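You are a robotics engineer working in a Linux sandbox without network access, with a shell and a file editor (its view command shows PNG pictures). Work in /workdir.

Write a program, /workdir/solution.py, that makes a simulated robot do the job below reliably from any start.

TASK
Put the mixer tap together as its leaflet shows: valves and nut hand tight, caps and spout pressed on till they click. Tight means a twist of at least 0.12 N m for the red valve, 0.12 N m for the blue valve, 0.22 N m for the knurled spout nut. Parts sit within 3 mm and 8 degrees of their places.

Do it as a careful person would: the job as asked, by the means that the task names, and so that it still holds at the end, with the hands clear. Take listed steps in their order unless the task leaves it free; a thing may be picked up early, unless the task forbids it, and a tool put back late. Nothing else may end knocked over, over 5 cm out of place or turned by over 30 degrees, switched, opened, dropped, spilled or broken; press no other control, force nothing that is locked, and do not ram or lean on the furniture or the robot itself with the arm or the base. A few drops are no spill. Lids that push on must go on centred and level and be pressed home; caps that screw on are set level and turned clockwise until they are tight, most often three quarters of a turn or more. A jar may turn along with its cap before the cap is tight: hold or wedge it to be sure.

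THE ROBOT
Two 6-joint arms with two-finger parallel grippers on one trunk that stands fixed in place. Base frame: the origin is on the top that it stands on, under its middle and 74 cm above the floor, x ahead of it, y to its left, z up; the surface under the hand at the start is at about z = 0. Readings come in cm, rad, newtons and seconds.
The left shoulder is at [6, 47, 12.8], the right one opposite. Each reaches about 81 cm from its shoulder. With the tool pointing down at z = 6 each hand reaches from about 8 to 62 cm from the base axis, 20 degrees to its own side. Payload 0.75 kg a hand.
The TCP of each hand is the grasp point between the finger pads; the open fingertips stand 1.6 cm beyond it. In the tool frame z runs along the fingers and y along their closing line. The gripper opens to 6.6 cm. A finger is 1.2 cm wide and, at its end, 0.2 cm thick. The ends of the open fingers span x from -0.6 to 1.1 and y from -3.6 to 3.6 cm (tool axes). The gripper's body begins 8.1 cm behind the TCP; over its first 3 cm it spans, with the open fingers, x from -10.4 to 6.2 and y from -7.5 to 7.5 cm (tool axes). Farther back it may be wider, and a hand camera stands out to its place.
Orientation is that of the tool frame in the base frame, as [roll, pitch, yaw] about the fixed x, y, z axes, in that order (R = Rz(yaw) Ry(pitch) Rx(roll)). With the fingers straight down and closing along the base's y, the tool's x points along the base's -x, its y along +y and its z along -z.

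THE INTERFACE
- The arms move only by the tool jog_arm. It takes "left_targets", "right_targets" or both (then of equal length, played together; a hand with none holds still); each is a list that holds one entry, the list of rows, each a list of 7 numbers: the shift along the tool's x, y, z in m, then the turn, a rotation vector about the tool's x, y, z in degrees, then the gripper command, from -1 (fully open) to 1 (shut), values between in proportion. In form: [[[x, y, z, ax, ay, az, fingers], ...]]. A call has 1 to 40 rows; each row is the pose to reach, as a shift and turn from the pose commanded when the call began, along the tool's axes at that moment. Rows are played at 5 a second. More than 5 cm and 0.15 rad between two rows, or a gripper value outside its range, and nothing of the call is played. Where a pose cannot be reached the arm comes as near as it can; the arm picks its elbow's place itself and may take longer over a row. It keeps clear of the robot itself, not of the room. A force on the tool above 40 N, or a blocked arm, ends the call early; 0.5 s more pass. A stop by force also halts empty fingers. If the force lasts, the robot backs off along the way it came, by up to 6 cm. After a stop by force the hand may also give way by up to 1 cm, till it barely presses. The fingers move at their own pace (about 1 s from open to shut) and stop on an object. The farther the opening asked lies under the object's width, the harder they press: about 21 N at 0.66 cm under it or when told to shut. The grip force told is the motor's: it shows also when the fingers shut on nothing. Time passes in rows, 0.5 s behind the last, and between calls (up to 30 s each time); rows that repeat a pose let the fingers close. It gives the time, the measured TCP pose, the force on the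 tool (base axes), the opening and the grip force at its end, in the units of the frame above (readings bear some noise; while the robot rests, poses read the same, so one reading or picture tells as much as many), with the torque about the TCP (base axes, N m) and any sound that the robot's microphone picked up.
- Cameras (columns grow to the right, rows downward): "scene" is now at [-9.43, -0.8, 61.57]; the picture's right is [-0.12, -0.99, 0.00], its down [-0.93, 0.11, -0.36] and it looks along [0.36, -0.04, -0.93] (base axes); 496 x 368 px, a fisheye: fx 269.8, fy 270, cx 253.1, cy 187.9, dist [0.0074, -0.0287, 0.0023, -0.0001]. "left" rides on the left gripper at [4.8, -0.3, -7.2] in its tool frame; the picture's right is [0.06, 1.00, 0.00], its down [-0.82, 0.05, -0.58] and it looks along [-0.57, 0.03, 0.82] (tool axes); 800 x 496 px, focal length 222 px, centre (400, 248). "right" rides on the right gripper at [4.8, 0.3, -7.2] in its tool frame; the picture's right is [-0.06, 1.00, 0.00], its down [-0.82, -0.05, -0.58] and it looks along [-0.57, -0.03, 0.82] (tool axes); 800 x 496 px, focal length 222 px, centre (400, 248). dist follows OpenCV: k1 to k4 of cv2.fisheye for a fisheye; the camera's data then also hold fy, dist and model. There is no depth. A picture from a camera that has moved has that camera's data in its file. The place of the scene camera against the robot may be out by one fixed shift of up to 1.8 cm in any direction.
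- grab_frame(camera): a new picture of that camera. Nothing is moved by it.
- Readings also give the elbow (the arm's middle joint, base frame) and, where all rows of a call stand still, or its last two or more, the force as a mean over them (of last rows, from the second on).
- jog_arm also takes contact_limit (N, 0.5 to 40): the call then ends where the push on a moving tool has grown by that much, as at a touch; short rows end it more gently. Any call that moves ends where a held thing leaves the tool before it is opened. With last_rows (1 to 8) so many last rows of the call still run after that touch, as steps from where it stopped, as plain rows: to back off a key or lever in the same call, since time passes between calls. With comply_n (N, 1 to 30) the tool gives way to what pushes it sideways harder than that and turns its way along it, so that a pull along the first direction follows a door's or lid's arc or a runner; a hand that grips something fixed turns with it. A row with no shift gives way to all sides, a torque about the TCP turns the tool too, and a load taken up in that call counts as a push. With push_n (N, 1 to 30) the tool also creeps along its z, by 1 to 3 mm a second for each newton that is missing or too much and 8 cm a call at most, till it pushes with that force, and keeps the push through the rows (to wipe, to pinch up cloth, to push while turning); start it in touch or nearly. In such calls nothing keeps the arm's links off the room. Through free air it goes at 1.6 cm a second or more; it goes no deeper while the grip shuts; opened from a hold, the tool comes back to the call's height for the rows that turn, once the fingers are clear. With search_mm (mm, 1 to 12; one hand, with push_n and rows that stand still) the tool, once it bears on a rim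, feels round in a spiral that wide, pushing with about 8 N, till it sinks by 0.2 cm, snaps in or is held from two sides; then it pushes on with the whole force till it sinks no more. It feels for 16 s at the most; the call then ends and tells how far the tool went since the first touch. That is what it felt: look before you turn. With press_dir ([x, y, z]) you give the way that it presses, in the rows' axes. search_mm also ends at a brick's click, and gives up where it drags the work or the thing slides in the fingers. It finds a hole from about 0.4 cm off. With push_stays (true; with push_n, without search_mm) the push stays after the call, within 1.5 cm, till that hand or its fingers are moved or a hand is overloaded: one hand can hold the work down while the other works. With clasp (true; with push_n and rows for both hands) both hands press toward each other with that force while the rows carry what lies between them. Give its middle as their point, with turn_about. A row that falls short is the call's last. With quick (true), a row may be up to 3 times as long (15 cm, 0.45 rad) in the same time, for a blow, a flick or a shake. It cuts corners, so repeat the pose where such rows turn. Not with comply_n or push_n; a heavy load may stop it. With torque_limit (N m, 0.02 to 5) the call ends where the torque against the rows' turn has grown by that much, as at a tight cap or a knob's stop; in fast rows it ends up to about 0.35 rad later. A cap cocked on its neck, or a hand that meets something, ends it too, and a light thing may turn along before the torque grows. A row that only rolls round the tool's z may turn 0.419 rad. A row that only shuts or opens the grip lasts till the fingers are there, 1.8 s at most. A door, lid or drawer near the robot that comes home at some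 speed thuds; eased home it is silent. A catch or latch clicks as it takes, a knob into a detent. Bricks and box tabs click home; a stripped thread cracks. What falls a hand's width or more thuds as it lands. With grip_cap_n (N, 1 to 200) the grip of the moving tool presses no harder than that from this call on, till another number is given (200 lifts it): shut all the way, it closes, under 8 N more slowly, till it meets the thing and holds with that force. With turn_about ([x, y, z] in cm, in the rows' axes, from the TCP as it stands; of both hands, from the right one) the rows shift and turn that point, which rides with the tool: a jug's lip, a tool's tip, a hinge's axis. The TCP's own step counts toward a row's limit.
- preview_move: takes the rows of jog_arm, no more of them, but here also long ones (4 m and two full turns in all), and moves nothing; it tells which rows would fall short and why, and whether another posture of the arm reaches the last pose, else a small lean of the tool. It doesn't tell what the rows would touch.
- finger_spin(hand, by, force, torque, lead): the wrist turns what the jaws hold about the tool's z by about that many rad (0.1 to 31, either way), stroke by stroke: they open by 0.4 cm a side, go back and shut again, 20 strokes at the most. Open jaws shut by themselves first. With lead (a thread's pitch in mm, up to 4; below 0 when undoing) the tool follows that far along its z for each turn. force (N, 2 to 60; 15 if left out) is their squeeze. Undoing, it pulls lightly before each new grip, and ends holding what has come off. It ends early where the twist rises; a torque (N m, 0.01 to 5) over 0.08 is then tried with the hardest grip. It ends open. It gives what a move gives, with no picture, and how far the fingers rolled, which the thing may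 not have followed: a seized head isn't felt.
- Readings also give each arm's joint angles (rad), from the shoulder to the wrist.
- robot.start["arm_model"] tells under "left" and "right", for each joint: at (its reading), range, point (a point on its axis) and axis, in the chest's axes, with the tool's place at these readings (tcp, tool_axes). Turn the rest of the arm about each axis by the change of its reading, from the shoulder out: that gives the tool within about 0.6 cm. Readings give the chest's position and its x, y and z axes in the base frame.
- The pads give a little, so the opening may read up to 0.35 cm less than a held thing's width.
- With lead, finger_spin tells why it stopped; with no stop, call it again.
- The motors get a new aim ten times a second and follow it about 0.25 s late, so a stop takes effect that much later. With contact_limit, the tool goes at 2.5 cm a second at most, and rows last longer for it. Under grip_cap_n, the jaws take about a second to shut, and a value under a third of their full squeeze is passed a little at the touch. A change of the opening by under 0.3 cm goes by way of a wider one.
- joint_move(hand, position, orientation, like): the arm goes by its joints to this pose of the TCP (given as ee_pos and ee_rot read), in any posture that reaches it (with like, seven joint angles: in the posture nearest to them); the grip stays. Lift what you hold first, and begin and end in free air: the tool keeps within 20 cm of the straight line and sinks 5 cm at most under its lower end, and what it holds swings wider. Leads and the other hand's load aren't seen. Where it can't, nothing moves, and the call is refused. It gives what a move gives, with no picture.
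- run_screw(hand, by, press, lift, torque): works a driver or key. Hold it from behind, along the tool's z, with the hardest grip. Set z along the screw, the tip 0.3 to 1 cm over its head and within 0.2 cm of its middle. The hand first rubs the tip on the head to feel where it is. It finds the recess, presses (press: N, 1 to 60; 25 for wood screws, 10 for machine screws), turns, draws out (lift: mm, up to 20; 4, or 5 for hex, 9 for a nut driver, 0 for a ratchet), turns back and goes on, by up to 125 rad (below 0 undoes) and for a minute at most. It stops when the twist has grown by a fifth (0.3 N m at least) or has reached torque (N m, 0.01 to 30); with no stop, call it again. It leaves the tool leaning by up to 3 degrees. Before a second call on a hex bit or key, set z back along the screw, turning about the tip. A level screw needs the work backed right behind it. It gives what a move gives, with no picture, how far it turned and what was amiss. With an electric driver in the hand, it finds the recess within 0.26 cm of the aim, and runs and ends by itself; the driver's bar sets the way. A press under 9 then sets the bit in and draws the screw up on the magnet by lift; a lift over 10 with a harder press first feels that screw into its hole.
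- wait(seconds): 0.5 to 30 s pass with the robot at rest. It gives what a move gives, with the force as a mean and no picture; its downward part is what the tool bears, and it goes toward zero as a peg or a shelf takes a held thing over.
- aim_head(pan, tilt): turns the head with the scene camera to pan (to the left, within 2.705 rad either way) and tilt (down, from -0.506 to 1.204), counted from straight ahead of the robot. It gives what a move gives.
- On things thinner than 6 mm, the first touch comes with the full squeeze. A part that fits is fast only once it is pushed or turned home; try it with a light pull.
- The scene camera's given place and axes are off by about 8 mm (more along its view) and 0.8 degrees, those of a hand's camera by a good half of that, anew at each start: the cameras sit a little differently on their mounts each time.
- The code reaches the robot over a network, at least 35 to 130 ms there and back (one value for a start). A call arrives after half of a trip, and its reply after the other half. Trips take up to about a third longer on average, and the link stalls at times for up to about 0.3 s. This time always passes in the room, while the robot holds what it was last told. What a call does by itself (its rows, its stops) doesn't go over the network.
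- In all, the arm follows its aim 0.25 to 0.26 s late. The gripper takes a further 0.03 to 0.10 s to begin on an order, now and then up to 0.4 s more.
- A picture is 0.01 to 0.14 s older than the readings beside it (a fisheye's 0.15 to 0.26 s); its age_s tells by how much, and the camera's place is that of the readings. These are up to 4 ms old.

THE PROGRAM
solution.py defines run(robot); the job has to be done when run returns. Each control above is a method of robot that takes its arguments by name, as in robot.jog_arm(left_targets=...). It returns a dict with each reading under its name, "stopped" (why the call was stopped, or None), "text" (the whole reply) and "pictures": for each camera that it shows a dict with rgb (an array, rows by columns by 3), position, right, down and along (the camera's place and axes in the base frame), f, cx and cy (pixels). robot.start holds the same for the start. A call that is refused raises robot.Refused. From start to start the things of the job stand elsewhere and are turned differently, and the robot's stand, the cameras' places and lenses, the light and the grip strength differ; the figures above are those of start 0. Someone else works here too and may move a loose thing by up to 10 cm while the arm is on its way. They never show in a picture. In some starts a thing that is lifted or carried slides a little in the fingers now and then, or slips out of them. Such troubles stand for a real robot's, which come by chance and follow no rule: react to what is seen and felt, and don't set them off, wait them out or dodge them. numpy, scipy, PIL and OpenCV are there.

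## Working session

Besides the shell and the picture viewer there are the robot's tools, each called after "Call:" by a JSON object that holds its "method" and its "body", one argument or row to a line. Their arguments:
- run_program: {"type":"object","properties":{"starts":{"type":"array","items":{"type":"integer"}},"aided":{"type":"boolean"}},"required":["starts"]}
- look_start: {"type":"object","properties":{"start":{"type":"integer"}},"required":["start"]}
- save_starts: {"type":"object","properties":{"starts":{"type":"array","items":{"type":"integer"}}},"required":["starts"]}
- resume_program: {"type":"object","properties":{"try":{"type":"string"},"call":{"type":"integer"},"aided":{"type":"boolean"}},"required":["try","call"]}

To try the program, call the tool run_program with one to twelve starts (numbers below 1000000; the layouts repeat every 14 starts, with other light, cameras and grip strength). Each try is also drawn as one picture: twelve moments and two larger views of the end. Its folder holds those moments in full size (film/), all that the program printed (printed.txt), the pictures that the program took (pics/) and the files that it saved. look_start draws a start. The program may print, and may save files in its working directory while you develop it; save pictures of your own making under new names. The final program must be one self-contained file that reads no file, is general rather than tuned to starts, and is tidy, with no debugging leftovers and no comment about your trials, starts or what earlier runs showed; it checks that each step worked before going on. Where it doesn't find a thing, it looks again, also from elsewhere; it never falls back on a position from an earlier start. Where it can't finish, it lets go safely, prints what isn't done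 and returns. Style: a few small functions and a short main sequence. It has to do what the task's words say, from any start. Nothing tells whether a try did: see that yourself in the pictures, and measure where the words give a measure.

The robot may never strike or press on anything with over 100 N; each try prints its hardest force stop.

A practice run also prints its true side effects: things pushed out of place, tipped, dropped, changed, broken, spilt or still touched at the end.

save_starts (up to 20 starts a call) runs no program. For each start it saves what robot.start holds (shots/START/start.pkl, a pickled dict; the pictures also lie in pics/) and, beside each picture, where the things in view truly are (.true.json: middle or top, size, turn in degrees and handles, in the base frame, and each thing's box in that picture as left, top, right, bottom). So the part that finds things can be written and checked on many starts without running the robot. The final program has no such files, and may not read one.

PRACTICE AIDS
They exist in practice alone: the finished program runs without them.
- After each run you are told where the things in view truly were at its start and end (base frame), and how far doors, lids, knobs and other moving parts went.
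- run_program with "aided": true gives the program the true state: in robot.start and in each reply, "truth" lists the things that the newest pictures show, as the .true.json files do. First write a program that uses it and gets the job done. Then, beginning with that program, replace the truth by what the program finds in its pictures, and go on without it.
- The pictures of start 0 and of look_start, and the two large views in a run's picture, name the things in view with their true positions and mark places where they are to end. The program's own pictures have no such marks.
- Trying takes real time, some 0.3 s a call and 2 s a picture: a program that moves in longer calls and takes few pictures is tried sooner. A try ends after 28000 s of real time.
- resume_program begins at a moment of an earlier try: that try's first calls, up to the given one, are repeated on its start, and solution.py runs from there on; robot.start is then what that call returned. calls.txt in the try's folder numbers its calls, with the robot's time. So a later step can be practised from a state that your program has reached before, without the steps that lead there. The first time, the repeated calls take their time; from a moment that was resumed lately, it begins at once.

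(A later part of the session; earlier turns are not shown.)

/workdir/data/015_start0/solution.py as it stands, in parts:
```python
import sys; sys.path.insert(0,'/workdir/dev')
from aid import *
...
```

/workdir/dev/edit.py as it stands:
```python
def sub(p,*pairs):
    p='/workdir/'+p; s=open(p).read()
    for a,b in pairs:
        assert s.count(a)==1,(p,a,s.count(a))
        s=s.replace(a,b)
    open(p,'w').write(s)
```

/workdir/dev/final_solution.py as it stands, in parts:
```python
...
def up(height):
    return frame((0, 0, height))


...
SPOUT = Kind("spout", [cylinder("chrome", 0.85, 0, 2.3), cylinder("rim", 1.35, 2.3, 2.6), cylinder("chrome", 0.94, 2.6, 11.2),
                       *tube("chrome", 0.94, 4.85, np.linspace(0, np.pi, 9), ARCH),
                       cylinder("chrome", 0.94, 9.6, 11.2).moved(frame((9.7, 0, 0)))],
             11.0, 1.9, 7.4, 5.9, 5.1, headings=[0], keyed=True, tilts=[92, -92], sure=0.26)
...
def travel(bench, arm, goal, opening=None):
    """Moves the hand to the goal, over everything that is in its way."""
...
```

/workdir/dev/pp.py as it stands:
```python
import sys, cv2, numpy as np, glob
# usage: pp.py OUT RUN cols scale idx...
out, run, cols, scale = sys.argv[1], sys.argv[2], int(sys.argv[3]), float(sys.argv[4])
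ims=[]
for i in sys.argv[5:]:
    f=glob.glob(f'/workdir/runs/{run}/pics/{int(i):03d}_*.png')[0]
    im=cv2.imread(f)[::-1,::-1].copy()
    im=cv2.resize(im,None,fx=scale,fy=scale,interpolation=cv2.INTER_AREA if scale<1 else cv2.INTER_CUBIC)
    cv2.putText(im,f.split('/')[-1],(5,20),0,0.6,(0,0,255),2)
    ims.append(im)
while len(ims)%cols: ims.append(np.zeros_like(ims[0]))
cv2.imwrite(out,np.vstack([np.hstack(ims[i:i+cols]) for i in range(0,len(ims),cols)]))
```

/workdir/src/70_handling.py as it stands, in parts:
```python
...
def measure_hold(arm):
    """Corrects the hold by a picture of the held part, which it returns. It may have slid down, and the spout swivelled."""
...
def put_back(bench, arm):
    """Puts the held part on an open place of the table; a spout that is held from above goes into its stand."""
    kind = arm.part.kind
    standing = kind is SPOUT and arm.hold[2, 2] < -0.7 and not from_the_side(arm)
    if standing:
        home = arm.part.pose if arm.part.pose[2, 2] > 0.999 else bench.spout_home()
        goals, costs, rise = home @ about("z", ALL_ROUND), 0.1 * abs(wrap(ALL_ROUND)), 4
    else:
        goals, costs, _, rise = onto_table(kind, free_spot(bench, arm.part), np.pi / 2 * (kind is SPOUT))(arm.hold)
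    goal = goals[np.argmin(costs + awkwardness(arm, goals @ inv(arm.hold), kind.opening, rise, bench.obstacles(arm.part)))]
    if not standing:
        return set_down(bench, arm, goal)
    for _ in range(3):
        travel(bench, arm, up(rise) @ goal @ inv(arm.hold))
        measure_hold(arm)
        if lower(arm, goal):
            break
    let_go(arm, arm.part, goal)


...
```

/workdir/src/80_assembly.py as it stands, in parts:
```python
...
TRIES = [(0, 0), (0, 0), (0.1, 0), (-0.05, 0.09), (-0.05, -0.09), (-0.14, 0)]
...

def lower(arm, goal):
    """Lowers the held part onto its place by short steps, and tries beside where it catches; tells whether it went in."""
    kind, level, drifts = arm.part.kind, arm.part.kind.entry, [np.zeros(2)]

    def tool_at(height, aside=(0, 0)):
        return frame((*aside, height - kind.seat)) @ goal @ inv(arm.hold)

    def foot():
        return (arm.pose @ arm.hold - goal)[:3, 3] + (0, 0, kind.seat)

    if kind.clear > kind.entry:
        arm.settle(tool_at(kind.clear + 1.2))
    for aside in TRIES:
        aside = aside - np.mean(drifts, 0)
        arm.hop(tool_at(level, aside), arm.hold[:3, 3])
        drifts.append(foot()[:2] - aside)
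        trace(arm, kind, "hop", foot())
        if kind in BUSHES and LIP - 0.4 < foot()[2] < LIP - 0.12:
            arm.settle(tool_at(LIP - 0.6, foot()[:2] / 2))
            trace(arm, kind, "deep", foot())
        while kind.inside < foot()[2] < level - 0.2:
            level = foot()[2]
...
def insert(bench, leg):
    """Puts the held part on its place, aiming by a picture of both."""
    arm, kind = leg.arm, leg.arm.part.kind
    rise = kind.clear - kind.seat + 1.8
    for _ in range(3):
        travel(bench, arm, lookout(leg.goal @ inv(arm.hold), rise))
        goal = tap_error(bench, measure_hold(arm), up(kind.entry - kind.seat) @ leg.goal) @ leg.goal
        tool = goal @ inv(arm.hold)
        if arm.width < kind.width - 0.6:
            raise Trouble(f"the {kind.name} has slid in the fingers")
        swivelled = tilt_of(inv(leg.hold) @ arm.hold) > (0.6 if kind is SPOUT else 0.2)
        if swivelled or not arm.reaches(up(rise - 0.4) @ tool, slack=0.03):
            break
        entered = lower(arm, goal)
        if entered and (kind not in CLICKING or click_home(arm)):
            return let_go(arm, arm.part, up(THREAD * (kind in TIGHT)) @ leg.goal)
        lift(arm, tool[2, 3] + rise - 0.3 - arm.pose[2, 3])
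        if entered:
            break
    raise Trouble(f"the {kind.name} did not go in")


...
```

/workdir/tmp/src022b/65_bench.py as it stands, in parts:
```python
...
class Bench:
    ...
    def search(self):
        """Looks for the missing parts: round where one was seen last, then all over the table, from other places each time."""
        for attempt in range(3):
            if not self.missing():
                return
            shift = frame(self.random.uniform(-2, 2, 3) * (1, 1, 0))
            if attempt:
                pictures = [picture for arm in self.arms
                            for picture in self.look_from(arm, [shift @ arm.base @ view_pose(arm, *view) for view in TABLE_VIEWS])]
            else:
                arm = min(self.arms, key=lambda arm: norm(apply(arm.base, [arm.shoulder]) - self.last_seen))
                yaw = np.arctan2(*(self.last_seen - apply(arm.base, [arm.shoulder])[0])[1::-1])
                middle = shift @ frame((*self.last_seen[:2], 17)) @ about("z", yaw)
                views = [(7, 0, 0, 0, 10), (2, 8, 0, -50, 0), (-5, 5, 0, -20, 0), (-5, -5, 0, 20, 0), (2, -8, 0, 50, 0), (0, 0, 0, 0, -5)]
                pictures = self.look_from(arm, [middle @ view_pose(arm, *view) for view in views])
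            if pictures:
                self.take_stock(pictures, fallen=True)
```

View /workdir/tmp/d.png

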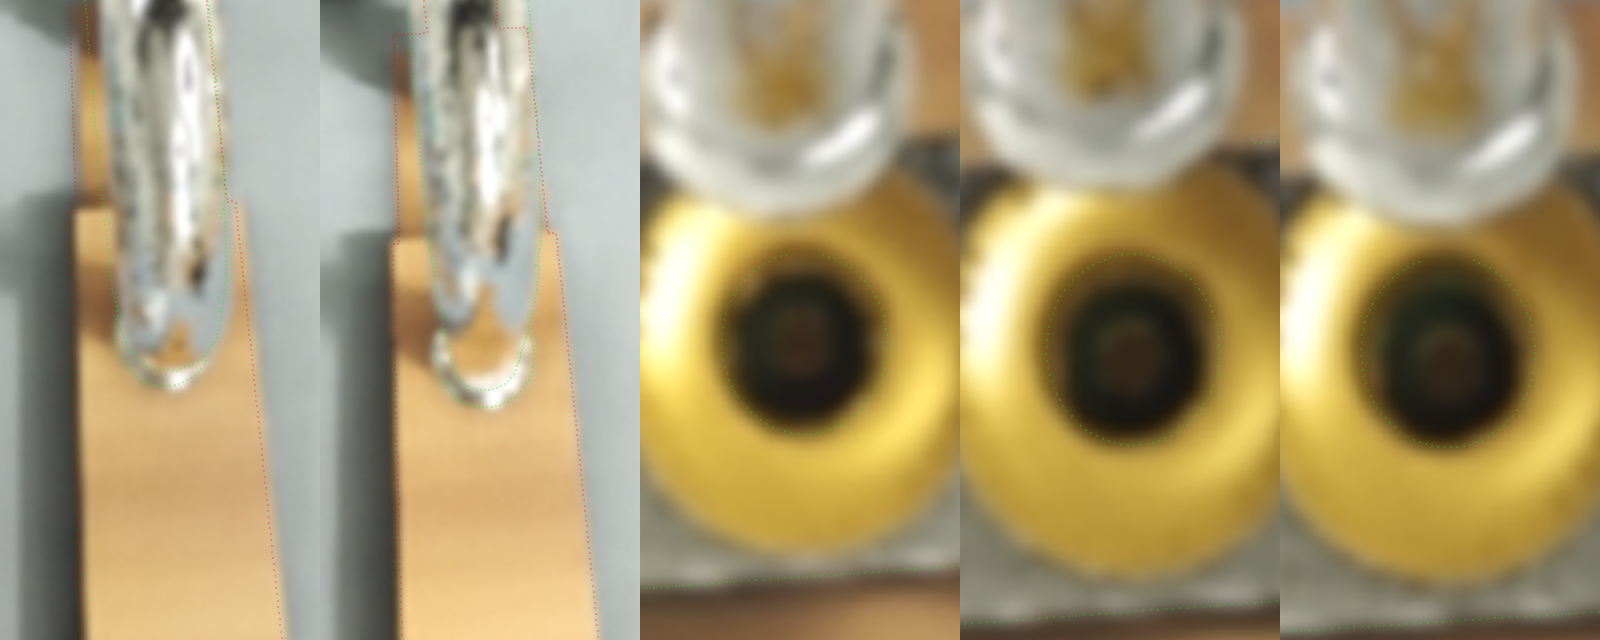

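```bash
cd /workdir && export OMP_NUM_THREADS=1 OPENBLAS_NUM_THREADS=1; python - <<'EOF'
import sys
sys.path.insert(0,'/workdir/dev')
from edit import sub
sub('src/80_assembly.py',
('def lower(arm, goal):\n','def lower(arm, goal, attempt):\n'),
('''    """Lowers the held part onto its place by short steps, and tries beside where it catches; tells whether it went in."""
''','''    """Lowers the held part onto its place by short steps, and tries beside where it catches; tells whether it went in.

    The spout's foot is far from the fingers and so less well known: its tries spread wider with each attempt.
    """
'''),
('''    for aside in TRIES:
''','''    for aside in np.multiply(TRIES, 1 + attempt * (kind is SPOUT)):
'''),
('''    rise = kind.clear - kind.seat + 1.8
    for _ in range(3):
''','''    rise = kind.clear - kind.seat + 1.8
    for attempt in range(3):
'''),
('entered = lower(arm, goal)\n','entered = lower(arm, goal, attempt)\n'))
sub('src/70_handling.py',
('''    for _ in range(3):
        travel(bench, arm, up(rise) @ goal @ inv(arm.hold))
        measure_hold(arm)
        if lower(arm, goal):
''','''    for attempt in range(3):
        travel(bench, arm, up(rise) @ goal @ inv(arm.hold))
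        measure_hold(arm)
        if lower(arm, goal, attempt):
'''))
EOF
./build.sh; dev/final.sh; awk 'length>130' dev/final_solution.py; grep -n "lower(\|inspection_views(" dev/final_solution.py; diff solution.py dev/final_solution.py; python dev/ports.py tmp/ports.png 2>&1 | tail -2; head -20 dev/ports.py
```

```text
1779 dev/core.py
1758 dev/final_solution.py
1396:        if lower(arm, goal, attempt):
1442:def lower(arm, goal, attempt):
1494:        entered = lower(arm, goal, attempt)
1541:def inspection_views(bench, leg, kind, height):
1565:    arm, views = inspection_views(bench, leg, kind, max(part.pose[2, 3] + kind.height, LIP + 0.8) + 3.3)
1248c1248,1249
<     def look_round(self, place):
---
>     def facing(self, place):
>         """The arm that is nearer to a place, and the heading from its shoulder to there."""
1250c1251,1254
<         yaw = np.arctan2(*(place - apply(arm.base, [arm.shoulder])[0])[1::-1])
---
>         return arm, np.arctan2(*(place - apply(arm.base, [arm.shoulder])[0])[1::-1])
> 
>     def look_round(self, place):
>         arm, yaw = self.facing(place)
1277a1282,1287
> def has_slid(bench, picture, plate):
>     """Whether the plate has slid along its length, which its long edges do not tell."""
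>     fit = best(locate([picture], PLATE, plate.pose @ frame((0, shift, 0)), 1.0, bench.solids(plate)) for shift in range(-4, 5, 2))
>     return norm((fit.pose - plate.pose)[:3, 3]) > 1.2
> 
> 
1290c1300
<         if fit.quality < 0.8 * part.kind.sure:
---
>         if fit.quality < 0.8 * part.kind.sure or (part.kind is PLATE and has_slid(bench, pictures[-1], part)):
1383c1393
<     for _ in range(3):
---
>     for attempt in range(3):
1386c1396
<         if lower(arm, goal):
---
>         if lower(arm, goal, attempt):
1432,1433c1442,1446
< def lower(arm, goal):
<     """Lowers the held part onto its place by short steps, and tries beside where it catches; tells whether it went in."""
---
> def lower(arm, goal, attempt):
>     """Lowers the held part onto its place by short steps, and tries beside where it catches; tells whether it went in.
> 
>     The spout's foot is far from the fingers and so less well known: its tries spread wider with each attempt.
>     """
1444c1457
<     for aside in TRIES:
---
>     for aside in np.multiply(TRIES, 1 + attempt * (kind is SPOUT)):
1472c1485
<     for _ in range(3):
---
>     for attempt in range(3):
1481c1494
<         entered = lower(arm, goal)
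---
>         entered = lower(arm, goal, attempt)
1528,1529c1541,1545
< def inspection_views(leg, height):
<     """Tool poses over the leg's goal, as upright as the reach allows, from which the camera sees it aslant and from overhead."""
---
> def inspection_views(bench, leg, kind, height):
>     """An arm, and its poses over the leg's goal from which it sees that aslant and from overhead, as upright as it can.
> 
>     Only the nearer arm is sure to get far enough over a port to see a bush in it.
>     """
1531,1533c1547,1552
<     for lean in np.linspace(0, np.arcsin(hand[2, 0]), 4):
<         above = pointing((*leg.goal[:2, 3], height), heading(hand), lean)
<         overhead = -(pointing((0, 0, 0), 0, lean) @ leg.arm.mount)[0, 3] - 12 * max(lean - 0.15, 0)
---
>     arm, yaw, utmost = leg.arm, heading(hand), np.arcsin(hand[2, 0])
>     if kind in BUSHES and bench.facing(leg.goal[:3, 3])[0] is not arm:
>         (arm, yaw), utmost = bench.facing(leg.goal[:3, 3]), 0.3
>     for lean in np.linspace(0, utmost, 4):
>         above = pointing((*leg.goal[:2, 3], height), yaw, lean)
>         overhead = -(pointing((0, 0, 0), 0, lean) @ arm.mount)[0, 3] - 12 * max(lean - 0.15, 0)
1535c1554
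<         if leg.arm.reaches(np.array(views)).all():
---
>         if arm.reaches(np.array(views)).all():
1537c1556
<     return [raised(leg.arm, view, 0) for view in views]
---
>     return arm, [raised(arm, view, 0) for view in views]
1545,1546c1564,1565
<     arm, part, pictures = leg.arm, Part(kind, up(THREAD * (kind in TIGHT)) @ leg.goal), []
<     views = inspection_views(leg, max(part.pose[2, 3] + kind.height, LIP + 0.8) + 3.3)
---
>     part, pictures = Part(kind, up(THREAD * (kind in TIGHT)) @ leg.goal), []
>     arm, views = inspection_views(bench, leg, kind, max(part.pose[2, 3] + kind.height, LIP + 0.8) + 3.3)
           ~~~~~~~~~~~~~~~^^^^^^^^^^^^^^^^^^^^^^^^^^^^^^^^^^^^^^^
ValueError: need at least one array to concatenate
"""crops of each port through a self-contained run"""
from off import *
import json
def rows(run,count=15,r=36,k=1.35,first=0.,last=1.):
    J=jig_of(int(run.split('start')[1])); out=[]; F=sorted(glob.glob(f'/workdir/runs/{run}/pics/*_[lr]*.png'),key=lambda f:int(os.path.basename(f).split('_')[0]))[40:]
    for y in (9,0,-9):
        X=J+(0,y,6.4); cs=[]
        for f in F:
            d=json.load(open(f[:-4]+'.json')); v=X-d['position']; z=v@d['along']; u=np.array([v@d['right'],v@d['down']])/z*d['f']+(d['cx'],d['cy'])
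            if np.linalg.norm(v[:2])<7.5 and z>0 and abs(u[0]-400)<50 and 30<u[1]<300 and np.linalg.norm(v)<19:
                s=int(r*13/np.linalg.norm(v)); im=cv2.resize(cv2.getRectSubPix(cv2.imread(f),(2*s,2*s),(float(u[0]),float(u[1]))),(int(2*r*k),)*2,interpolation=cv2.INTER_CUBIC)[::-1,::-1].copy()
                cv2.putText(im,os.path.basename(f).split('_')[0],(1,10),0,.38,(255,0,255)); cs.append(im)
        cs=cs[int(first*len(cs)):][:count]; cs+=[cs[0]*0]*(count-len(cs)); out.append(np.hstack(cs))
    im=np.vstack(out); cv2.putText(im,run[-3:],(2,32),0,.7,(0,0,255),2); return im
if __name__=='__main__': cv2.imwrite(sys.argv[1],np.vstack([rows(r) for r in sys.argv[2:]]))
```

```bash
cd /workdir && cp dev/final_solution.py solution.py && rm -rf tmp/src027 && cp -r src tmp/src027 && python -c "import importlib.util as u; s=u.spec_from_file_location('s','solution.py'); m=u.module_from_spec(s); s.loader.exec_module(m); print(m.run)"
```

```text
<function run at 0x7fbffe467b00>
```

Call:
{"method": "run_program", "body": {
  "starts": [146,147,148,149,150,151,152,153,154,155,156,157]
}}

```text
start 146: the program ran to its end; ended at 1343 s after 781 calls; force stops 0; side effects: none; picture: runs/028_start146/film.png
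truly, at the start (base frame, cm): cover plate middle [9.9, -3.9, 0.7], turned -88.0 degrees; valve seat middle [46.6, -19.9, 0.7], turned 13.0 degrees; seal ring middle [42.2, 27.2, 1.7], turned -90.0 degrees; valve seat middle [49.6, 1.4, 0.7], turned 168.0 degrees; seal ring middle [42.1, 21.4, 1.7], turned -99.0 degrees; flow limiter middle [42.9, 2.8, 0.7], turned -105.0 degrees; seal ring middle [42.2, 14.8, 1.7], turned -90.0 degrees; valve shroud middle [24.5, 23.4, 2.5], turned 26.0 degrees; cross handle middle [13.4, 22.4, 1.0], turned -39.0 degrees; valve shroud middle [18.3, -5.7, 2.5], turned -90.0 degrees; cross handle middle [19.9, 7.4, 1.0], turned 103.0 degrees; red valve middle [22.5, -36.4, 3.3], turned -175.0 degrees; red index cap middle [13.0, -32.5, 0.6], turned 179.0 degrees; blue valve middle [41.7, -4.6, 3.3], turned 100.0 degrees; blue index cap middle [30.8, -33.1, 0.6], turned 29.0 degrees; knurled spout nut middle [42.9, -13.3, 1.6], turned 71.0 degrees
truly, at the end (base frame, cm): cover plate middle [33.1, -4.1, 3.1], turned -90.0 degrees; valve shroud middle [33.2, 5.0, 6.3], turned 11.0 degrees; cross handle middle [33.2, 5.0, 9.8], turned -1.0 degrees; valve shroud middle [33.2, -12.9, 6.3], turned -121.0 degrees; cross handle middle [33.2, -13.0, 9.8], turned 2.0 degrees; red valve middle [33.2, 5.0, 8.4], turned -150.0 degrees; red index cap middle [33.2, 5.0, 11.5], turned -166.0 degrees; blue valve middle [33.2, -13.0, 8.4], turned 15.0 degrees; blue index cap middle [33.2, -13.0, 11.5], turned -1.0 degrees; knurled spout nut middle [33.2, -4.0, 5.7], turned 106.0 degrees; swan neck spout middle [28.5, -4.1, 13.7], turned -89.0 degrees; short peg middle [25.2, 49.4, 4.4], turned -90.0 degrees; short peg middle [20.2, 49.4,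 4.4], turned -90.0 degrees; long peg middle [35.2, 49.4, 6.7], turned -90.0 degrees; short peg middle [30.2, 49.4, 4.4], turned -90.0 degrees; cutlery pot middle [34.2, 39.4, 4.3], turned -90.0 degrees
Trying again: the red index cap did not go in.
The tap is put together.

start 147: the program ran to its end; ended at 1365 s after 775 calls; force stops 0; side effects: none; picture: runs/028_start147/film.png
truly, at the start (base frame, cm): cover plate middle [14.9, -14.1, 0.7], turned 120.0 degrees; valve seat middle [42.6, -24.4, 0.7], turned -47.0 degrees; seal ring middle [42.2, 22.2, 1.7], turned -90.0 degrees; valve seat middle [42.9, -6.7, 0.7], turned -170.0 degrees; seal ring middle [42.2, 16.0, 1.7], turned -90.0 degrees; flow limiter middle [49.1, -4.9, 0.7], turned 25.0 degrees; seal ring middle [41.8, 10.0, 1.7], turned -86.0 degrees; valve shroud middle [9.0, 6.2, 2.5], turned 121.0 degrees; cross handle middle [19.5, 3.1, 1.0], turned -4.0 degrees; valve shroud middle [33.7, 22.9, 2.5], turned -138.0 degrees; cross handle middle [50.0, 28.3, 1.0], turned 118.0 degrees; red valve middle [12.5, -31.3, 3.3], turned 108.0 degrees; red index cap middle [30.0, -37.9, 0.6], turned -18.0 degrees; blue valve middle [18.5, -27.3, 3.3], turned 10.0 degrees; blue index cap middle [7.4, -31.8, 0.6], turned -160.0 degrees; knurled spout nut middle [48.5, -41.8, 1.6], turned 8.0 degrees
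truly, at the end (base frame, cm): cover plate middle [33.2, -9.1, 3.1], turned 90.0 degrees; valve shroud middle [33.2, 0.1, 6.3], turned 135.0 degrees; cross handle middle [33.2, -18.0, 9.8], turned -1.0 degrees; valve shroud middle [33.2, -18.1, 6.3], turned 178.0 degrees; cross handle middle [33.2, 0.0, 9.8], turned 0.0 degrees; red valve middle [33.2, 0.0, 8.4], turned -13.0 degrees; red index cap middle [33.2, 0.0, 11.5], turned -34.0 degrees; blue index cap middle [33.2, -18.0, 11.5], turned 164.0 degrees; knurled spout nut middle [33.2, -9.0, 5.7], turned 32.0 degrees; swan neck spout middle [28.5, -8.9, 13.7], turned -91.0 degrees; long peg middle [35.2, 44.4, 6.7], turned -90.0 degrees; short peg middle [25.2, 44.4, 4.4], turned -90.0 degrees; short peg middle [30.2, 44.4, 4.4], turned -90.0 degrees; short peg middle [20.2, 44.4, 4.4], turned -90.0 degrees; long peg middle [35.2, 49.2, 6.7], turned -90.0 degrees; short peg middle [25.2, 49.2, 4.4], turned -90.0 degrees
Trying again: the right hand lost what it held.
Trying again: the valve shroud is not where it was.
The tap is put together.

start 148: the program ran to its end; ended at 1480 s after 850 calls; force stops 0; side effects: none; picture: runs/028_start148/film.png
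truly, at the start (base frame, cm): cover plate middle [14.6, -5.4, 0.7], turned 104.0 degrees; valve seat middle [52.8, 13.2, 0.7], turned 173.0 degrees; seal ring middle [47.3, 27.6, 1.7], turned -96.0 degrees; valve seat middle [25.3, 4.6, 0.7], turned -17.0 degrees; seal ring middle [47.2, 21.0, 1.7], turned -90.0 degrees; flow limiter middle [45.3, -20.9, 0.7], turned -1.0 degrees; seal ring middle [47.3, 14.3, 1.7], turned -81.0 degrees; valve shroud middle [50.2, 4.4, 2.5], turned -2.0 degrees; cross handle middle [22.4, 13.4, 1.0], turned -68.0 degrees; valve shroud middle [62.4, 23.1, 2.5], turned 179.0 degrees; cross handle middle [55.1, 22.4, 1.0], turned 76.0 degrees; red valve middle [15.7, -29.7, 3.3], turned -54.0 degrees; red index cap middle [40.7, -36.6, 0.6], turned -113.0 degrees; blue valve middle [28.3, -31.1, 3.3], turned 76.0 degrees; blue index cap middle [47.6, -15.0, 0.6], turned 135.0 degrees; knurled spout nut middle [33.3, -47.4, 1.6], turned 52.0 degrees
truly, at the end (base frame, cm): cover plate middle [38.2, -4.0, 3.1], turned 90.0 degrees; valve shroud middle [38.2, 5.1, 6.3], turned -1.0 degrees; cross handle middle [38.1, 5.0, 9.8], turned -92.0 degrees; valve shroud middle [38.2, -13.1, 6.3], turned -120.0 degrees; cross handle middle [38.2, -13.0, 9.8], turned -89.0 degrees; red index cap middle [38.2, 5.0, 11.5], turned 113.0 degrees; blue index cap middle [38.2, -13.0, 11.5], turned -26.0 degrees; knurled spout nut middle [38.2, -4.0, 5.7], turned 83.0 degrees; swan neck spout middle [33.5, -3.9, 13.7], turned -91.0 degrees; short peg middle [25.2, 49.4, 4.4], turned -90.0 degrees; short peg middle [30.2, 49.4, 4.4], turned -90.0 degrees; peg tip middle [25.2, 36.5, 1.0], turned -90.0 degrees; peg tip middle [25.2, 42.5, 1.0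], turned -90.0 degrees; short peg middle [35.2, 49.4, 4.4], turned -90.0 degrees; long peg middle [40.2, 49.4, 6.7], turned -90.0 degrees; short peg middle [25.2, 54.2, 4.4], turned -90.0 degrees
Trying again: the valve seat does not sit on its place.
Trying again: the red valve has slid in the fingers.
Trying again: the blue index cap is not where it was.
The tap is put together.

start 149: the program ran to its end; ended at 1309 s after 791 calls; force stops 0; side effects: none; picture: runs/028_start149/film.png
truly, at the start (base frame, cm): cover plate middle [22.8, -12.6, 0.7], turned 95.0 degrees; valve seat middle [43.7, -0.7, 0.7], turned 161.0 degrees; seal ring middle [42.2, 22.2, 1.7], turned -90.0 degrees; valve seat middle [47.7, -13.1, 0.7], turned -150.0 degrees; seal ring middle [42.0, 16.8, 1.7], turned -91.0 degrees; flow limiter middle [48.6, -3.9, 0.7], turned 69.0 degrees; seal ring middle [42.2, 9.8, 1.7], turned -90.0 degrees; valve shroud middle [11.6, -6.4, 2.5], turned 40.0 degrees; cross handle middle [10.8, 22.8, 1.0], turned -49.0 degrees; valve shroud middle [23.5, 20.1, 2.5], turned -176.0 degrees; cross handle middle [24.2, 9.0, 1.0], turned 72.0 degrees; red valve middle [40.4, -38.6, 3.3], turned 28.0 degrees; red index cap middle [1.9, -24.3, 0.6], turned 80.0 degrees; blue valve middle [36.9, -44.1, 3.3], turned 80.0 degrees; blue index cap middle [22.8, -39.5, 0.6], turned 50.0 degrees; knurled spout nut middle [6.1, -15.9, 1.6], turned -119.0 degrees
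truly, at the end (base frame, cm): cover plate middle [33.2, -9.0, 3.1], turned 90.0 degrees; valve shroud middle [33.2, -18.1, 6.3], turned -3.0 degrees; cross handle middle [33.2, 0.1, 9.8], turned -91.0 degrees; valve shroud middle [33.3, 0.0, 6.3], turned -176.0 degrees; cross handle middle [33.2, -18.0, 9.8], turned 0.0 degrees; red index cap middle [33.2, 0.0, 11.5], turned 20.0 degrees; blue index cap middle [33.2, -18.0, 11.5], turned 111.0 degrees; knurled spout nut middle [33.2, -9.0, 5.7], turned -175.0 degrees; swan neck spout middle [28.5, -8.9, 13.7], turned -91.0 degrees; short peg middle [25.2, 44.4, 4.4], turned -90.0 degrees; long peg middle [35.2, 44.4, 6.7], turned -90.0 degrees; short peg middle [20.2, 44.4, 4.4], turned -90.0 degrees; short peg middle [30.2, 44.4, 4.4], turned -90.0 degrees; short peg middle [25.2, 49.2, 4.4], turned -90.0 degrees; long peg middle [35.2, 49.2, 6.7], turned -90.0 degrees; short peg middle [20.2, 49.2, 4.4], turned -90.0 degrees
Trying again: a place is out of the right arm's reach.
Trying again: a place is out of the right arm's reach.
The tap is put together.

start 150: the program ran to its end; ended at 1211 s after 746 calls; force stops 0; side effects: none; picture: runs/028_start150/film.png
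truly, at the start (base frame, cm): cover plate middle [27.4, -19.2, 0.7], turned -91.0 degrees; valve seat middle [52.6, -14.2, 0.7], turned -13.0 degrees; seal ring middle [46.8, 16.2, 1.7], turned -94.0 degrees; valve seat middle [54.2, 9.1, 0.7], turned -20.0 degrees; seal ring middle [46.9, 10.9, 1.7], turned -91.0 degrees; flow limiter middle [47.1, -16.3, 0.7], turned 18.0 degrees; seal ring middle [46.6, 4.2, 1.7], turned -93.0 degrees; valve shroud middle [34.8, 2.9, 2.5], turned 35.0 degrees; cross handle middle [17.1, -13.7, 1.0], turned 171.0 degrees; valve shroud middle [24.8, 1.2, 2.5], turned -75.0 degrees; cross handle middle [27.6, 17.9, 1.0], turned 6.0 degrees; red valve middle [24.9, -47.5, 3.3], turned 45.0 degrees; red index cap middle [18.9, -29.7, 0.6], turned 80.0 degrees; blue valve middle [26.7, -7.6, 4.6], turned -17.0 degrees; blue index cap middle [52.2, -22.3, 0.6], turned 174.0 degrees; knurled spout nut middle [42.6, -51.6, 1.6], turned -177.0 degrees
truly, at the end (base frame, cm): cover plate middle [38.2, -14.1, 3.1], turned -90.0 degrees; valve shroud middle [38.3, -23.0, 6.3], turned -12.0 degrees; cross handle middle [38.2, -5.0, 9.8], turned 180.0 degrees; valve shroud middle [38.3, -4.9, 6.3], turned -45.0 degrees; cross handle middle [38.2, -23.0, 9.8], turned -89.0 degrees; red index cap middle [38.2, -5.0, 11.5], turned 80.0 degrees; blue index cap middle [38.2, -23.0, 11.5], turned 159.0 degrees; knurled spout nut middle [38.2, -14.0, 5.7], turned -140.0 degrees; swan neck spout middle [33.5, -13.9, 13.7], turned -91.0 degrees; short peg middle [25.2, 39.4, 4.4], turned -90.0 degrees; short peg middle [30.2, 39.4, 4.4], turned -90.0 degrees; short peg middle [25.2, 44.2, 4.4], turned -90.0 degrees; short peg middle [30.2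, 44.2, 4.4], turned -90.0 degrees; short peg middle [35.2, 39.4, 4.4], turned -90.0 degrees; long peg middle [40.2, 39.4, 6.7], turned -90.0 degrees; short peg middle [35.2, 44.2, 4.4], turned -90.0 degrees
The tap is put together.

start 151: the program ran to its end; ended at 1253 s after 765 calls; force stops 0; side effects: none; picture: runs/028_start151/film.png
truly, at the start (base frame, cm): cover plate middle [25.4, -4.9, 0.7], turned -91.0 degrees; valve seat middle [31.8, 2.9, 0.7], turned -78.0 degrees; seal ring middle [47.2, 27.2, 1.7], turned -90.0 degrees; valve seat middle [52.7, -14.0, 0.7], turned 89.0 degrees; seal ring middle [47.0, 21.5, 1.7], turned -94.0 degrees; flow limiter middle [57.2, 19.5, 0.7], turned 88.0 degrees; seal ring middle [47.1, 14.6, 1.7], turned -105.0 degrees; valve shroud middle [32.5, 20.9, 2.5], turned 88.0 degrees; cross handle middle [11.4, 6.6, 1.0], turned 69.0 degrees; valve shroud middle [23.1, 25.1, 2.5], turned 106.0 degrees; cross handle middle [52.7, 2.8, 1.0], turned -114.0 degrees; red valve middle [37.6, -41.2, 3.3], turned 168.0 degrees; red index cap middle [31.9, -42.7, 0.6], turned 109.0 degrees; blue valve middle [44.8, -11.0, 3.3], turned 161.0 degrees; blue index cap middle [11.2, -5.7, 0.6], turned -5.0 degrees; knurled spout nut middle [22.9, -32.7, 1.6], turned 178.0 degrees
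truly, at the end (base frame, cm): cover plate middle [38.1, -4.1, 3.1], turned -90.0 degrees; valve shroud middle [38.2, -13.0, 6.3], turned 44.0 degrees; cross handle middle [38.2, 5.0, 9.8], turned 0.0 degrees; valve shroud middle [38.2, 5.1, 6.3], turned 46.0 degrees; cross handle middle [38.2, -13.0, 9.8], turned -179.0 degrees; red index cap middle [38.2, 5.0, 11.5], turned 4.0 degrees; blue valve middle [38.2, -13.0, 8.4], turned -166.0 degrees; blue index cap middle [38.2, -13.0, 11.5], turned -36.0 degrees; knurled spout nut middle [38.2, -4.0, 5.7], turned 171.0 degrees; swan neck spout middle [33.5, -4.0, 13.7], turned -90.0 degrees; short peg middle [25.2, 49.4, 4.4], turned -90.0 degrees; short peg middle [30.2, 49.4, 4.4], turned -90.0 degrees; peg tip middle [25.2, 36.5, 1.0], turned -90.0 degrees; peg tip middle [25.2, 42.5, 1.0], turned -90.0 degrees; short peg middle [35.2, 49.4, 4.4], turned -90.0 degrees; short peg middle [25.2, 54.2, 4.4], turned -90.0 degrees
The tap is put together.

start 152: the program ran to its end; ended at 1235 s after 736 calls; force stops 0; side effects: none; picture: runs/028_start152/film.png
truly, at the start (base frame, cm): cover plate middle [25.5, -5.2, 0.7], turned -94.0 degrees; valve seat middle [50.3, -6.1, 0.7], turned 87.0 degrees; seal ring middle [46.8, 27.8, 1.7], turned -79.0 degrees; valve seat middle [46.3, 1.6, 0.7], turned 98.0 degrees; seal ring middle [47.1, 20.3, 1.7], turned -95.0 degrees; flow limiter middle [49.2, -19.0, 0.7], turned -173.0 degrees; seal ring middle [46.8, 14.5, 1.7], turned -94.0 degrees; valve shroud middle [26.3, 16.5, 2.5], turned -163.0 degrees; cross handle middle [20.8, 25.3, 1.0], turned 98.0 degrees; valve shroud middle [13.2, 8.3, 2.5], turned 11.0 degrees; cross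 handle middle [36.0, 22.1, 1.0], turned -25.0 degrees; red valve middle [18.2, 1.8, 3.3], turned 73.0 degrees; red index cap middle [33.2, -39.1, 0.6], turned 117.0 degrees; blue valve middle [41.2, -36.4, 3.3], turned -131.0 degrees; blue index cap middle [25.2, -45.3, 0.6], turned -46.0 degrees; knurled spout nut middle [11.9, -12.1, 1.6], turned -85.0 degrees
truly, at the end (base frame, cm): cover plate middle [38.2, -4.0, 3.1], turned -90.0 degrees; valve shroud middle [38.3, 5.0, 6.3], turned 136.0 degrees; cross handle middle [38.3, 5.0, 9.8], turned 1.0 degrees; valve shroud middle [38.3, -13.0, 6.3], turned -63.0 degrees; cross handle middle [38.2, -13.0, 9.8], turned -88.0 degrees; red index cap middle [38.2, 5.0, 11.5], turned -33.0 degrees; blue index cap middle [38.2, -13.0, 11.5], turned 14.0 degrees; knurled spout nut middle [38.2, -4.0, 5.7], turned -124.0 degrees; swan neck spout middle [33.5, -3.9, 13.7], turned -91.0 degrees; short peg middle [25.2, 49.4, 4.4], turned -90.0 degrees; peg tip middle [25.2, 36.5, 1.0], turned -90.0 degrees; short peg middle [30.2, 49.4, 4.4], turned -90.0 degrees; peg tip middle [25.2, 42.5, 1.0], turned -90.0 degrees; short peg middle [35.2, 49.4, 4.4], turned -90.0 degrees; short peg middle [25.2, 54.2, 4.4], turned -90.0 degrees; long peg middle [40.2, 49.4, 6.7], turned -90.0 degrees
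Trying again: the flow limiter is not where it was.
The tap is put together.

start 153: the program ran to its end; ended at 1202 s after 709 calls; force stops 0; side effects: none; picture: runs/028_start153/film.png
truly, at the start (base frame, cm): cover plate middle [14.5, -6.0, 0.7], turned 66.0 degrees; valve seat middle [50.5, 6.3, 0.7], turned -34.0 degrees; valve seat middle [30.4, -14.5, 0.7], turned 68.0 degrees; seal ring middle [47.2, 19.7, 1.7], turned -92.0 degrees; seal ring middle [47.3, 14.2, 1.7], turned -93.0 degrees; valve shroud middle [31.6, 21.2, 2.5], turned 13.0 degrees; cross handle middle [20.7, 22.9, 1.0], turned -144.0 degrees; valve shroud middle [27.9, 2.2, 2.5], turned 23.0 degrees; cross handle middle [16.9, 12.3, 1.0], turned 106.0 degrees; red valve middle [21.3, -29.2, 3.3], turned 166.0 degrees; red index cap middle [18.5, -20.9, 0.6], turned -98.0 degrees; blue valve middle [36.1, -36.6, 3.3], turned 28.0 degrees; blue index cap middle [16.4, -36.1, 0.6], turned 172.0 degrees; knurled spout nut middle [9.1, -30.8, 1.6], turned 64.0 degrees; swan neck spout middle [47.9, -26.5, 9.1], turned 90.0 degrees; yellow collar middle [44.2, -64.0, 1.4], turned -90.0 degrees
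truly, at the end (base frame, cm): cover plate middle [38.2, -4.0, 3.1], turned 90.0 degrees; valve shroud middle [38.3, 5.1, 6.3], turned 88.0 degrees; cross handle middle [38.2, 5.0, 9.8], turned 177.0 degrees; valve shroud middle [38.2, -12.9, 6.3], turned 10.0 degrees; cross handle middle [38.2, -13.0, 9.8], turned 0.0 degrees; red index cap middle [38.2, 5.0, 11.5], turned 95.0 degrees; blue index cap middle [38.2, -13.0, 11.5], turned 157.0 degrees; knurled spout nut middle [38.2, -4.0, 5.7], turned 41.0 degrees; swan neck spout middle [33.5, -4.0, 13.7], turned -90.0 degrees; short peg middle [25.2, 49.4, 4.4], turned -90.0 degrees; short peg middle [30.2, 49.4, 4.4], turned -90.0 degrees; peg tip middle [25.2, 36.5, 1.0], turned -90.0 degrees; peg tip middle [25.2, 42.5, 1.0], turned -90.0 degrees; short peg middle [25.2, 54.2, 4.4], turned -90.0 degrees; short peg middle [35.2, 49.4, 4.4], turned -90.0 degrees; short peg middle [30.2, 54.2, 4.4], turned -90.0 degrees
The tap is put together.

start 154: the program ran to its end; ended at 1283 s after 778 calls; force stops 1, the hardest at 40 N; side effects: none; picture: runs/028_start154/film.png
truly, at the start (base frame, cm): cover plate middle [5.1, -15.7, 0.7], turned -164.0 degrees; valve seat middle [20.8, -32.0, 0.7], turned -116.0 degrees; seal ring middle [42.8, 27.4, 1.7], turned -94.0 degrees; valve seat middle [19.4, -5.2, 0.7], turned -65.0 degrees; seal ring middle [42.6, 22.2, 1.7], turned -95.0 degrees; flow limiter middle [23.1, 6.5, 0.7], turned 135.0 degrees; seal ring middle [42.2, 14.8, 1.7], turned -90.0 degrees; valve shroud middle [5.0, 23.1, 2.5], turned -180.0 degrees; cross handle middle [27.5, 26.6, 1.0], turned 172.0 degrees; valve shroud middle [27.3, 18.2, 2.5], turned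 -65.0 degrees; cross handle middle [44.6, -1.9, 1.0], turned 100.0 degrees; red valve middle [11.2, -3.1, 3.3], turned -10.0 degrees; red index cap middle [0.3, -29.4, 0.6], turned -83.0 degrees; blue valve middle [49.5, -16.4, 3.3], turned 79.0 degrees; blue index cap middle [13.0, -26.8, 0.6], turned -113.0 degrees; knurled spout nut middle [40.2, -34.2, 1.6], turned -13.0 degrees
truly, at the end (base frame, cm): cover plate middle [33.3, -3.9, 3.1], turned -90.0 degrees; valve shroud middle [33.3, 5.1, 6.3], turned -149.0 degrees; cross handle middle [33.2, 5.0, 9.8], turned 179.0 degrees; valve shroud middle [33.3, -13.0, 6.3], turned 68.0 degrees; cross handle middle [33.3, -13.0, 9.8], turned 89.0 degrees; red valve middle [33.2, 5.0, 8.4], turned 29.0 degrees; red index cap middle [33.2, 5.0, 11.5], turned -139.0 degrees; blue index cap middle [33.2, -13.0, 11.5], turned -129.0 degrees; knurled spout nut middle [33.2, -4.0, 5.7], turned 98.0 degrees; swan neck spout middle [28.5, -4.0, 13.7], turned -90.0 degrees; short peg middle [25.2, 49.4, 4.4], turned -90.0 degrees; long peg middle [35.2, 49.4, 6.7], turned -90.0 degrees; short peg middle [20.2, 49.4, 4.4], turned -90.0 degrees; cutlery pot middle [34.2, 39.5, 4.3], turned -90.0 degrees; short peg middle [30.2, 49.4, 4.4], turned -90.0 degrees; peg tip middle [20.2, 36.5, 1.0], turned -90.0 degrees
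Trying again: the red index cap did not go in.
The tap is put together.

start 155: the program ran to its end; ended at 1275 s after 736 calls; force stops 0; side effects: none; picture: runs/028_start155/film.png
truly, at the start (base frame, cm): cover plate middle [16.2, -14.2, 0.7], turned 162.0 degrees; valve seat middle [53.2, 6.8, 0.7], turned 165.0 degrees; seal ring middle [47.2, 27.2, 1.7], turned -90.0 degrees; seal ring middle [47.2, 21.0, 1.7], turned -90.0 degrees; flow limiter middle [47.3, 3.0, 0.7], turned 166.0 degrees; seal ring middle [47.2, 14.8, 1.7], turned -90.0 degrees; valve shroud middle [25.4, 21.1, 2.5], turned 59.0 degrees; cross handle middle [26.2, 9.3, 1.0], turned 77.0 degrees; valve shroud middle [38.5, 19.0, 2.5], turned -120.0 degrees; cross handle middle [16.7, 24.6, 1.0], turned -49.0 degrees; red valve middle [11.7, -12.1, 4.6], turned -139.0 degrees; red index cap middle [29.0, -35.8, 0.6], turned -32.0 degrees; blue valve middle [49.2, -1.7, 3.3], turned -108.0 degrees; blue index cap middle [47.5, -13.4, 0.6], turned -92.0 degrees; knurled spout nut middle [40.1, -40.9, 1.6], turned -4.0 degrees; swan neck spout middle [47.9, -26.5, 9.1], turned 90.0 degrees
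truly, at the end (base frame, cm): cover plate middle [38.3, -4.0, 3.1], turned -90.0 degrees; valve shroud middle [38.3, 5.0, 6.3], turned 135.0 degrees; cross handle middle [38.2, -13.0, 9.8], turned 91.0 degrees; valve shroud middle [38.3, -13.0, 6.3], turned -165.0 degrees; cross handle middle [38.2, 5.0, 9.8], turned -89.0 degrees; red index cap middle [38.2, 5.0, 11.5], turned -153.0 degrees; blue index cap middle [38.2, -13.0, 11.5], turned -92.0 degrees; knurled spout nut middle [38.2, -4.0, 5.7], turned 30.0 degrees; swan neck spout middle [33.5, -4.0, 13.7], turned -90.0 degrees; short peg middle [25.2, 49.4, 4.4], turned -90.0 degrees; short peg middle [30.2, 49.4, 4.4], turned -90.0 degrees; peg tip middle [25.2, 36.5, 1.0], turned -90.0 degrees; peg tip middle [25.2, 42.5, 1.0], turned -90.0 degrees; short peg middle [35.2, 49.4, 4.4], turned -90.0 degrees; short peg middle [25.2, 54.2, 4.4], turned -90.0 degrees; long peg middle [40.2, 49.4, 6.7], turned -90.0 degrees
The tap is put together.

start 156: the program ran to its end; ended at 1259 s after 741 calls; force stops 0; side effects: none; picture: runs/028_start156/film.png
truly, at the start (base frame, cm): cover plate middle [7.4, -13.3, 0.7], turned 6.0 degrees; valve seat middle [44.8, -23.9, 0.7], turned 150.0 degrees; seal ring middle [42.2, 22.2, 1.7], turned -90.0 degrees; valve seat middle [42.6, -12.9, 0.7], turned 20.0 degrees; seal ring middle [42.2, 14.9, 1.7], turned -89.0 degrees; flow limiter middle [17.1, 3.4, 0.7], turned -96.0 degrees; seal ring middle [42.2, 9.8, 1.7], turned -90.0 degrees; valve shroud middle [24.3, -5.8, 2.5], turned 177.0 degrees; cross handle middle [31.6, 15.9, 1.0], turned 94.0 degrees; valve shroud middle [13.0, 12.2, 2.5], turned -175.0 degrees; cross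 handle middle [21.2, 15.9, 1.0], turned 39.0 degrees; red valve middle [21.4, -44.6, 3.3], turned -148.0 degrees; red index cap middle [15.4, -22.1, 0.6], turned -174.0 degrees; blue valve middle [43.6, -19.0, 3.3], turned 41.0 degrees; blue index cap middle [18.3, -46.0, 0.6], turned 57.0 degrees; knurled spout nut middle [4.0, -29.9, 1.6], turned 123.0 degrees
truly, at the end (base frame, cm): cover plate middle [33.3, -9.1, 3.1], turned 90.0 degrees; valve shroud middle [33.3, -18.0, 6.3], turned 136.0 degrees; cross handle middle [33.2, 0.1, 9.8], turned -1.0 degrees; valve shroud middle [33.1, -0.1, 6.3], turned 109.0 degrees; cross handle middle [33.2, -18.0, 9.8], turned 1.0 degrees; red index cap middle [33.2, 0.0, 11.5], turned 171.0 degrees; blue index cap middle [33.2, -18.0, 11.5], turned 163.0 degrees; knurled spout nut middle [33.2, -9.0, 5.7], turned 53.0 degrees; swan neck spout middle [28.5, -9.0, 13.7], turned -90.0 degrees; long peg middle [35.2, 44.4, 6.7], turned -90.0 degrees; short peg middle [25.2, 44.4, 4.4], turned -90.0 degrees; short peg middle [30.2, 44.4, 4.4], turned -90.0 degrees; short peg middle [20.2, 44.4, 4.4], turned -90.0 degrees; long peg middle [35.2, 49.2, 6.7], turned -90.0 degrees; short peg middle [25.2, 49.2, 4.4], turned -90.0 degrees; short peg middle [30.2, 49.2, 4.4], turned -90.0 degrees
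Trying again: the right hand lost what it held.
The tap is put together.

start 157: the program ran to its end; ended at 1168 s after 687 calls; force stops 0; side effects: none; picture: runs/028_start157/film.png
truly, at the start (base frame, cm): cover plate middle [19.9, -12.7, 0.7], turned 65.0 degrees; valve seat middle [51.3, -0.5, 0.7], turned 178.0 degrees; seal ring middle [46.9, 27.7, 1.7], turned -92.0 degrees; valve seat middle [53.5, 15.3, 0.7], turned 105.0 degrees; seal ring middle [47.0, 22.3, 1.7], turned -90.0 degrees; flow limiter middle [12.9, 8.8, 0.7], turned 61.0 degrees; seal ring middle [47.5, 16.8, 1.7], turned -98.0 degrees; valve shroud middle [28.5, 12.5, 2.5], turned 105.0 degrees; cross handle middle [18.6, 28.1, 1.0], turned 147.0 degrees; valve shroud middle [21.5, 5.0, 2.5], turned -146.0 degrees; cross handle middle [30.1, 23.7, 1.0], turned -76.0 degrees; red valve middle [23.6, -20.9, 3.3], turned -36.0 degrees; red index cap middle [28.7, -44.7, 0.6], turned -164.0 degrees; blue valve middle [17.5, -28.9, 3.3], turned -112.0 degrees; blue index cap middle [49.4, -11.5, 0.6], turned 159.0 degrees; knurled spout nut middle [36.9, -35.6, 1.6], turned 137.0 degrees
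truly, at the end (base frame, cm): cover plate middle [38.2, -4.0, 3.1], turned 90.0 degrees; valve shroud middle [38.3, 5.0, 6.3], turned 45.0 degrees; cross handle middle [38.1, 5.0, 9.8], turned 87.0 degrees; valve shroud middle [38.2, -13.1, 6.3], turned -177.0 degrees; cross handle middle [38.1, -13.0, 9.8], turned -89.0 degrees; red index cap middle [38.2, 5.0, 11.5], turned 91.0 degrees; blue index cap middle [38.2, -13.0, 11.5], turned 174.0 degrees; knurled spout nut middle [38.2, -4.0, 5.7], turned 158.0 degrees; swan neck spout middle [33.5, -4.1, 13.7], turned -89.0 degrees; short peg middle [25.2, 49.4, 4.4], turned -90.0 degrees; short peg middle [30.2, 49.4, 4.4], turned -90.0 degrees; peg tip middle [25.2, 36.5, 1.0], turned -90.0 degrees; peg tip middle [25.2, 42.5, 1.0], turned -90.0 degrees; short peg middle [35.2, 49.4, 4.4], turned -90.0 degrees; short peg middle [25.2, 54.2, 4.4], turned -90.0 degrees; long peg middle [40.2, 49.4, 6.7], turned -90.0 degrees
The tap is put together.
```

```bash
cd /workdir; cmp solution.py runs/028_start146/solution.py && echo same; export OMP_NUM_THREADS=1 OPENBLAS_NUM_THREADS=1; python dev/ports.py tmp/ports1.png 028_start146 028_start147 028_start148 028_start149; python dev/ports.py tmp/ports2.png 028_start150 028_start151 028_start152 028_start153; python dev/ports.py tmp/ports3.png 028_start154 028_start155 028_start156 028_start157
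```

```text
same
```

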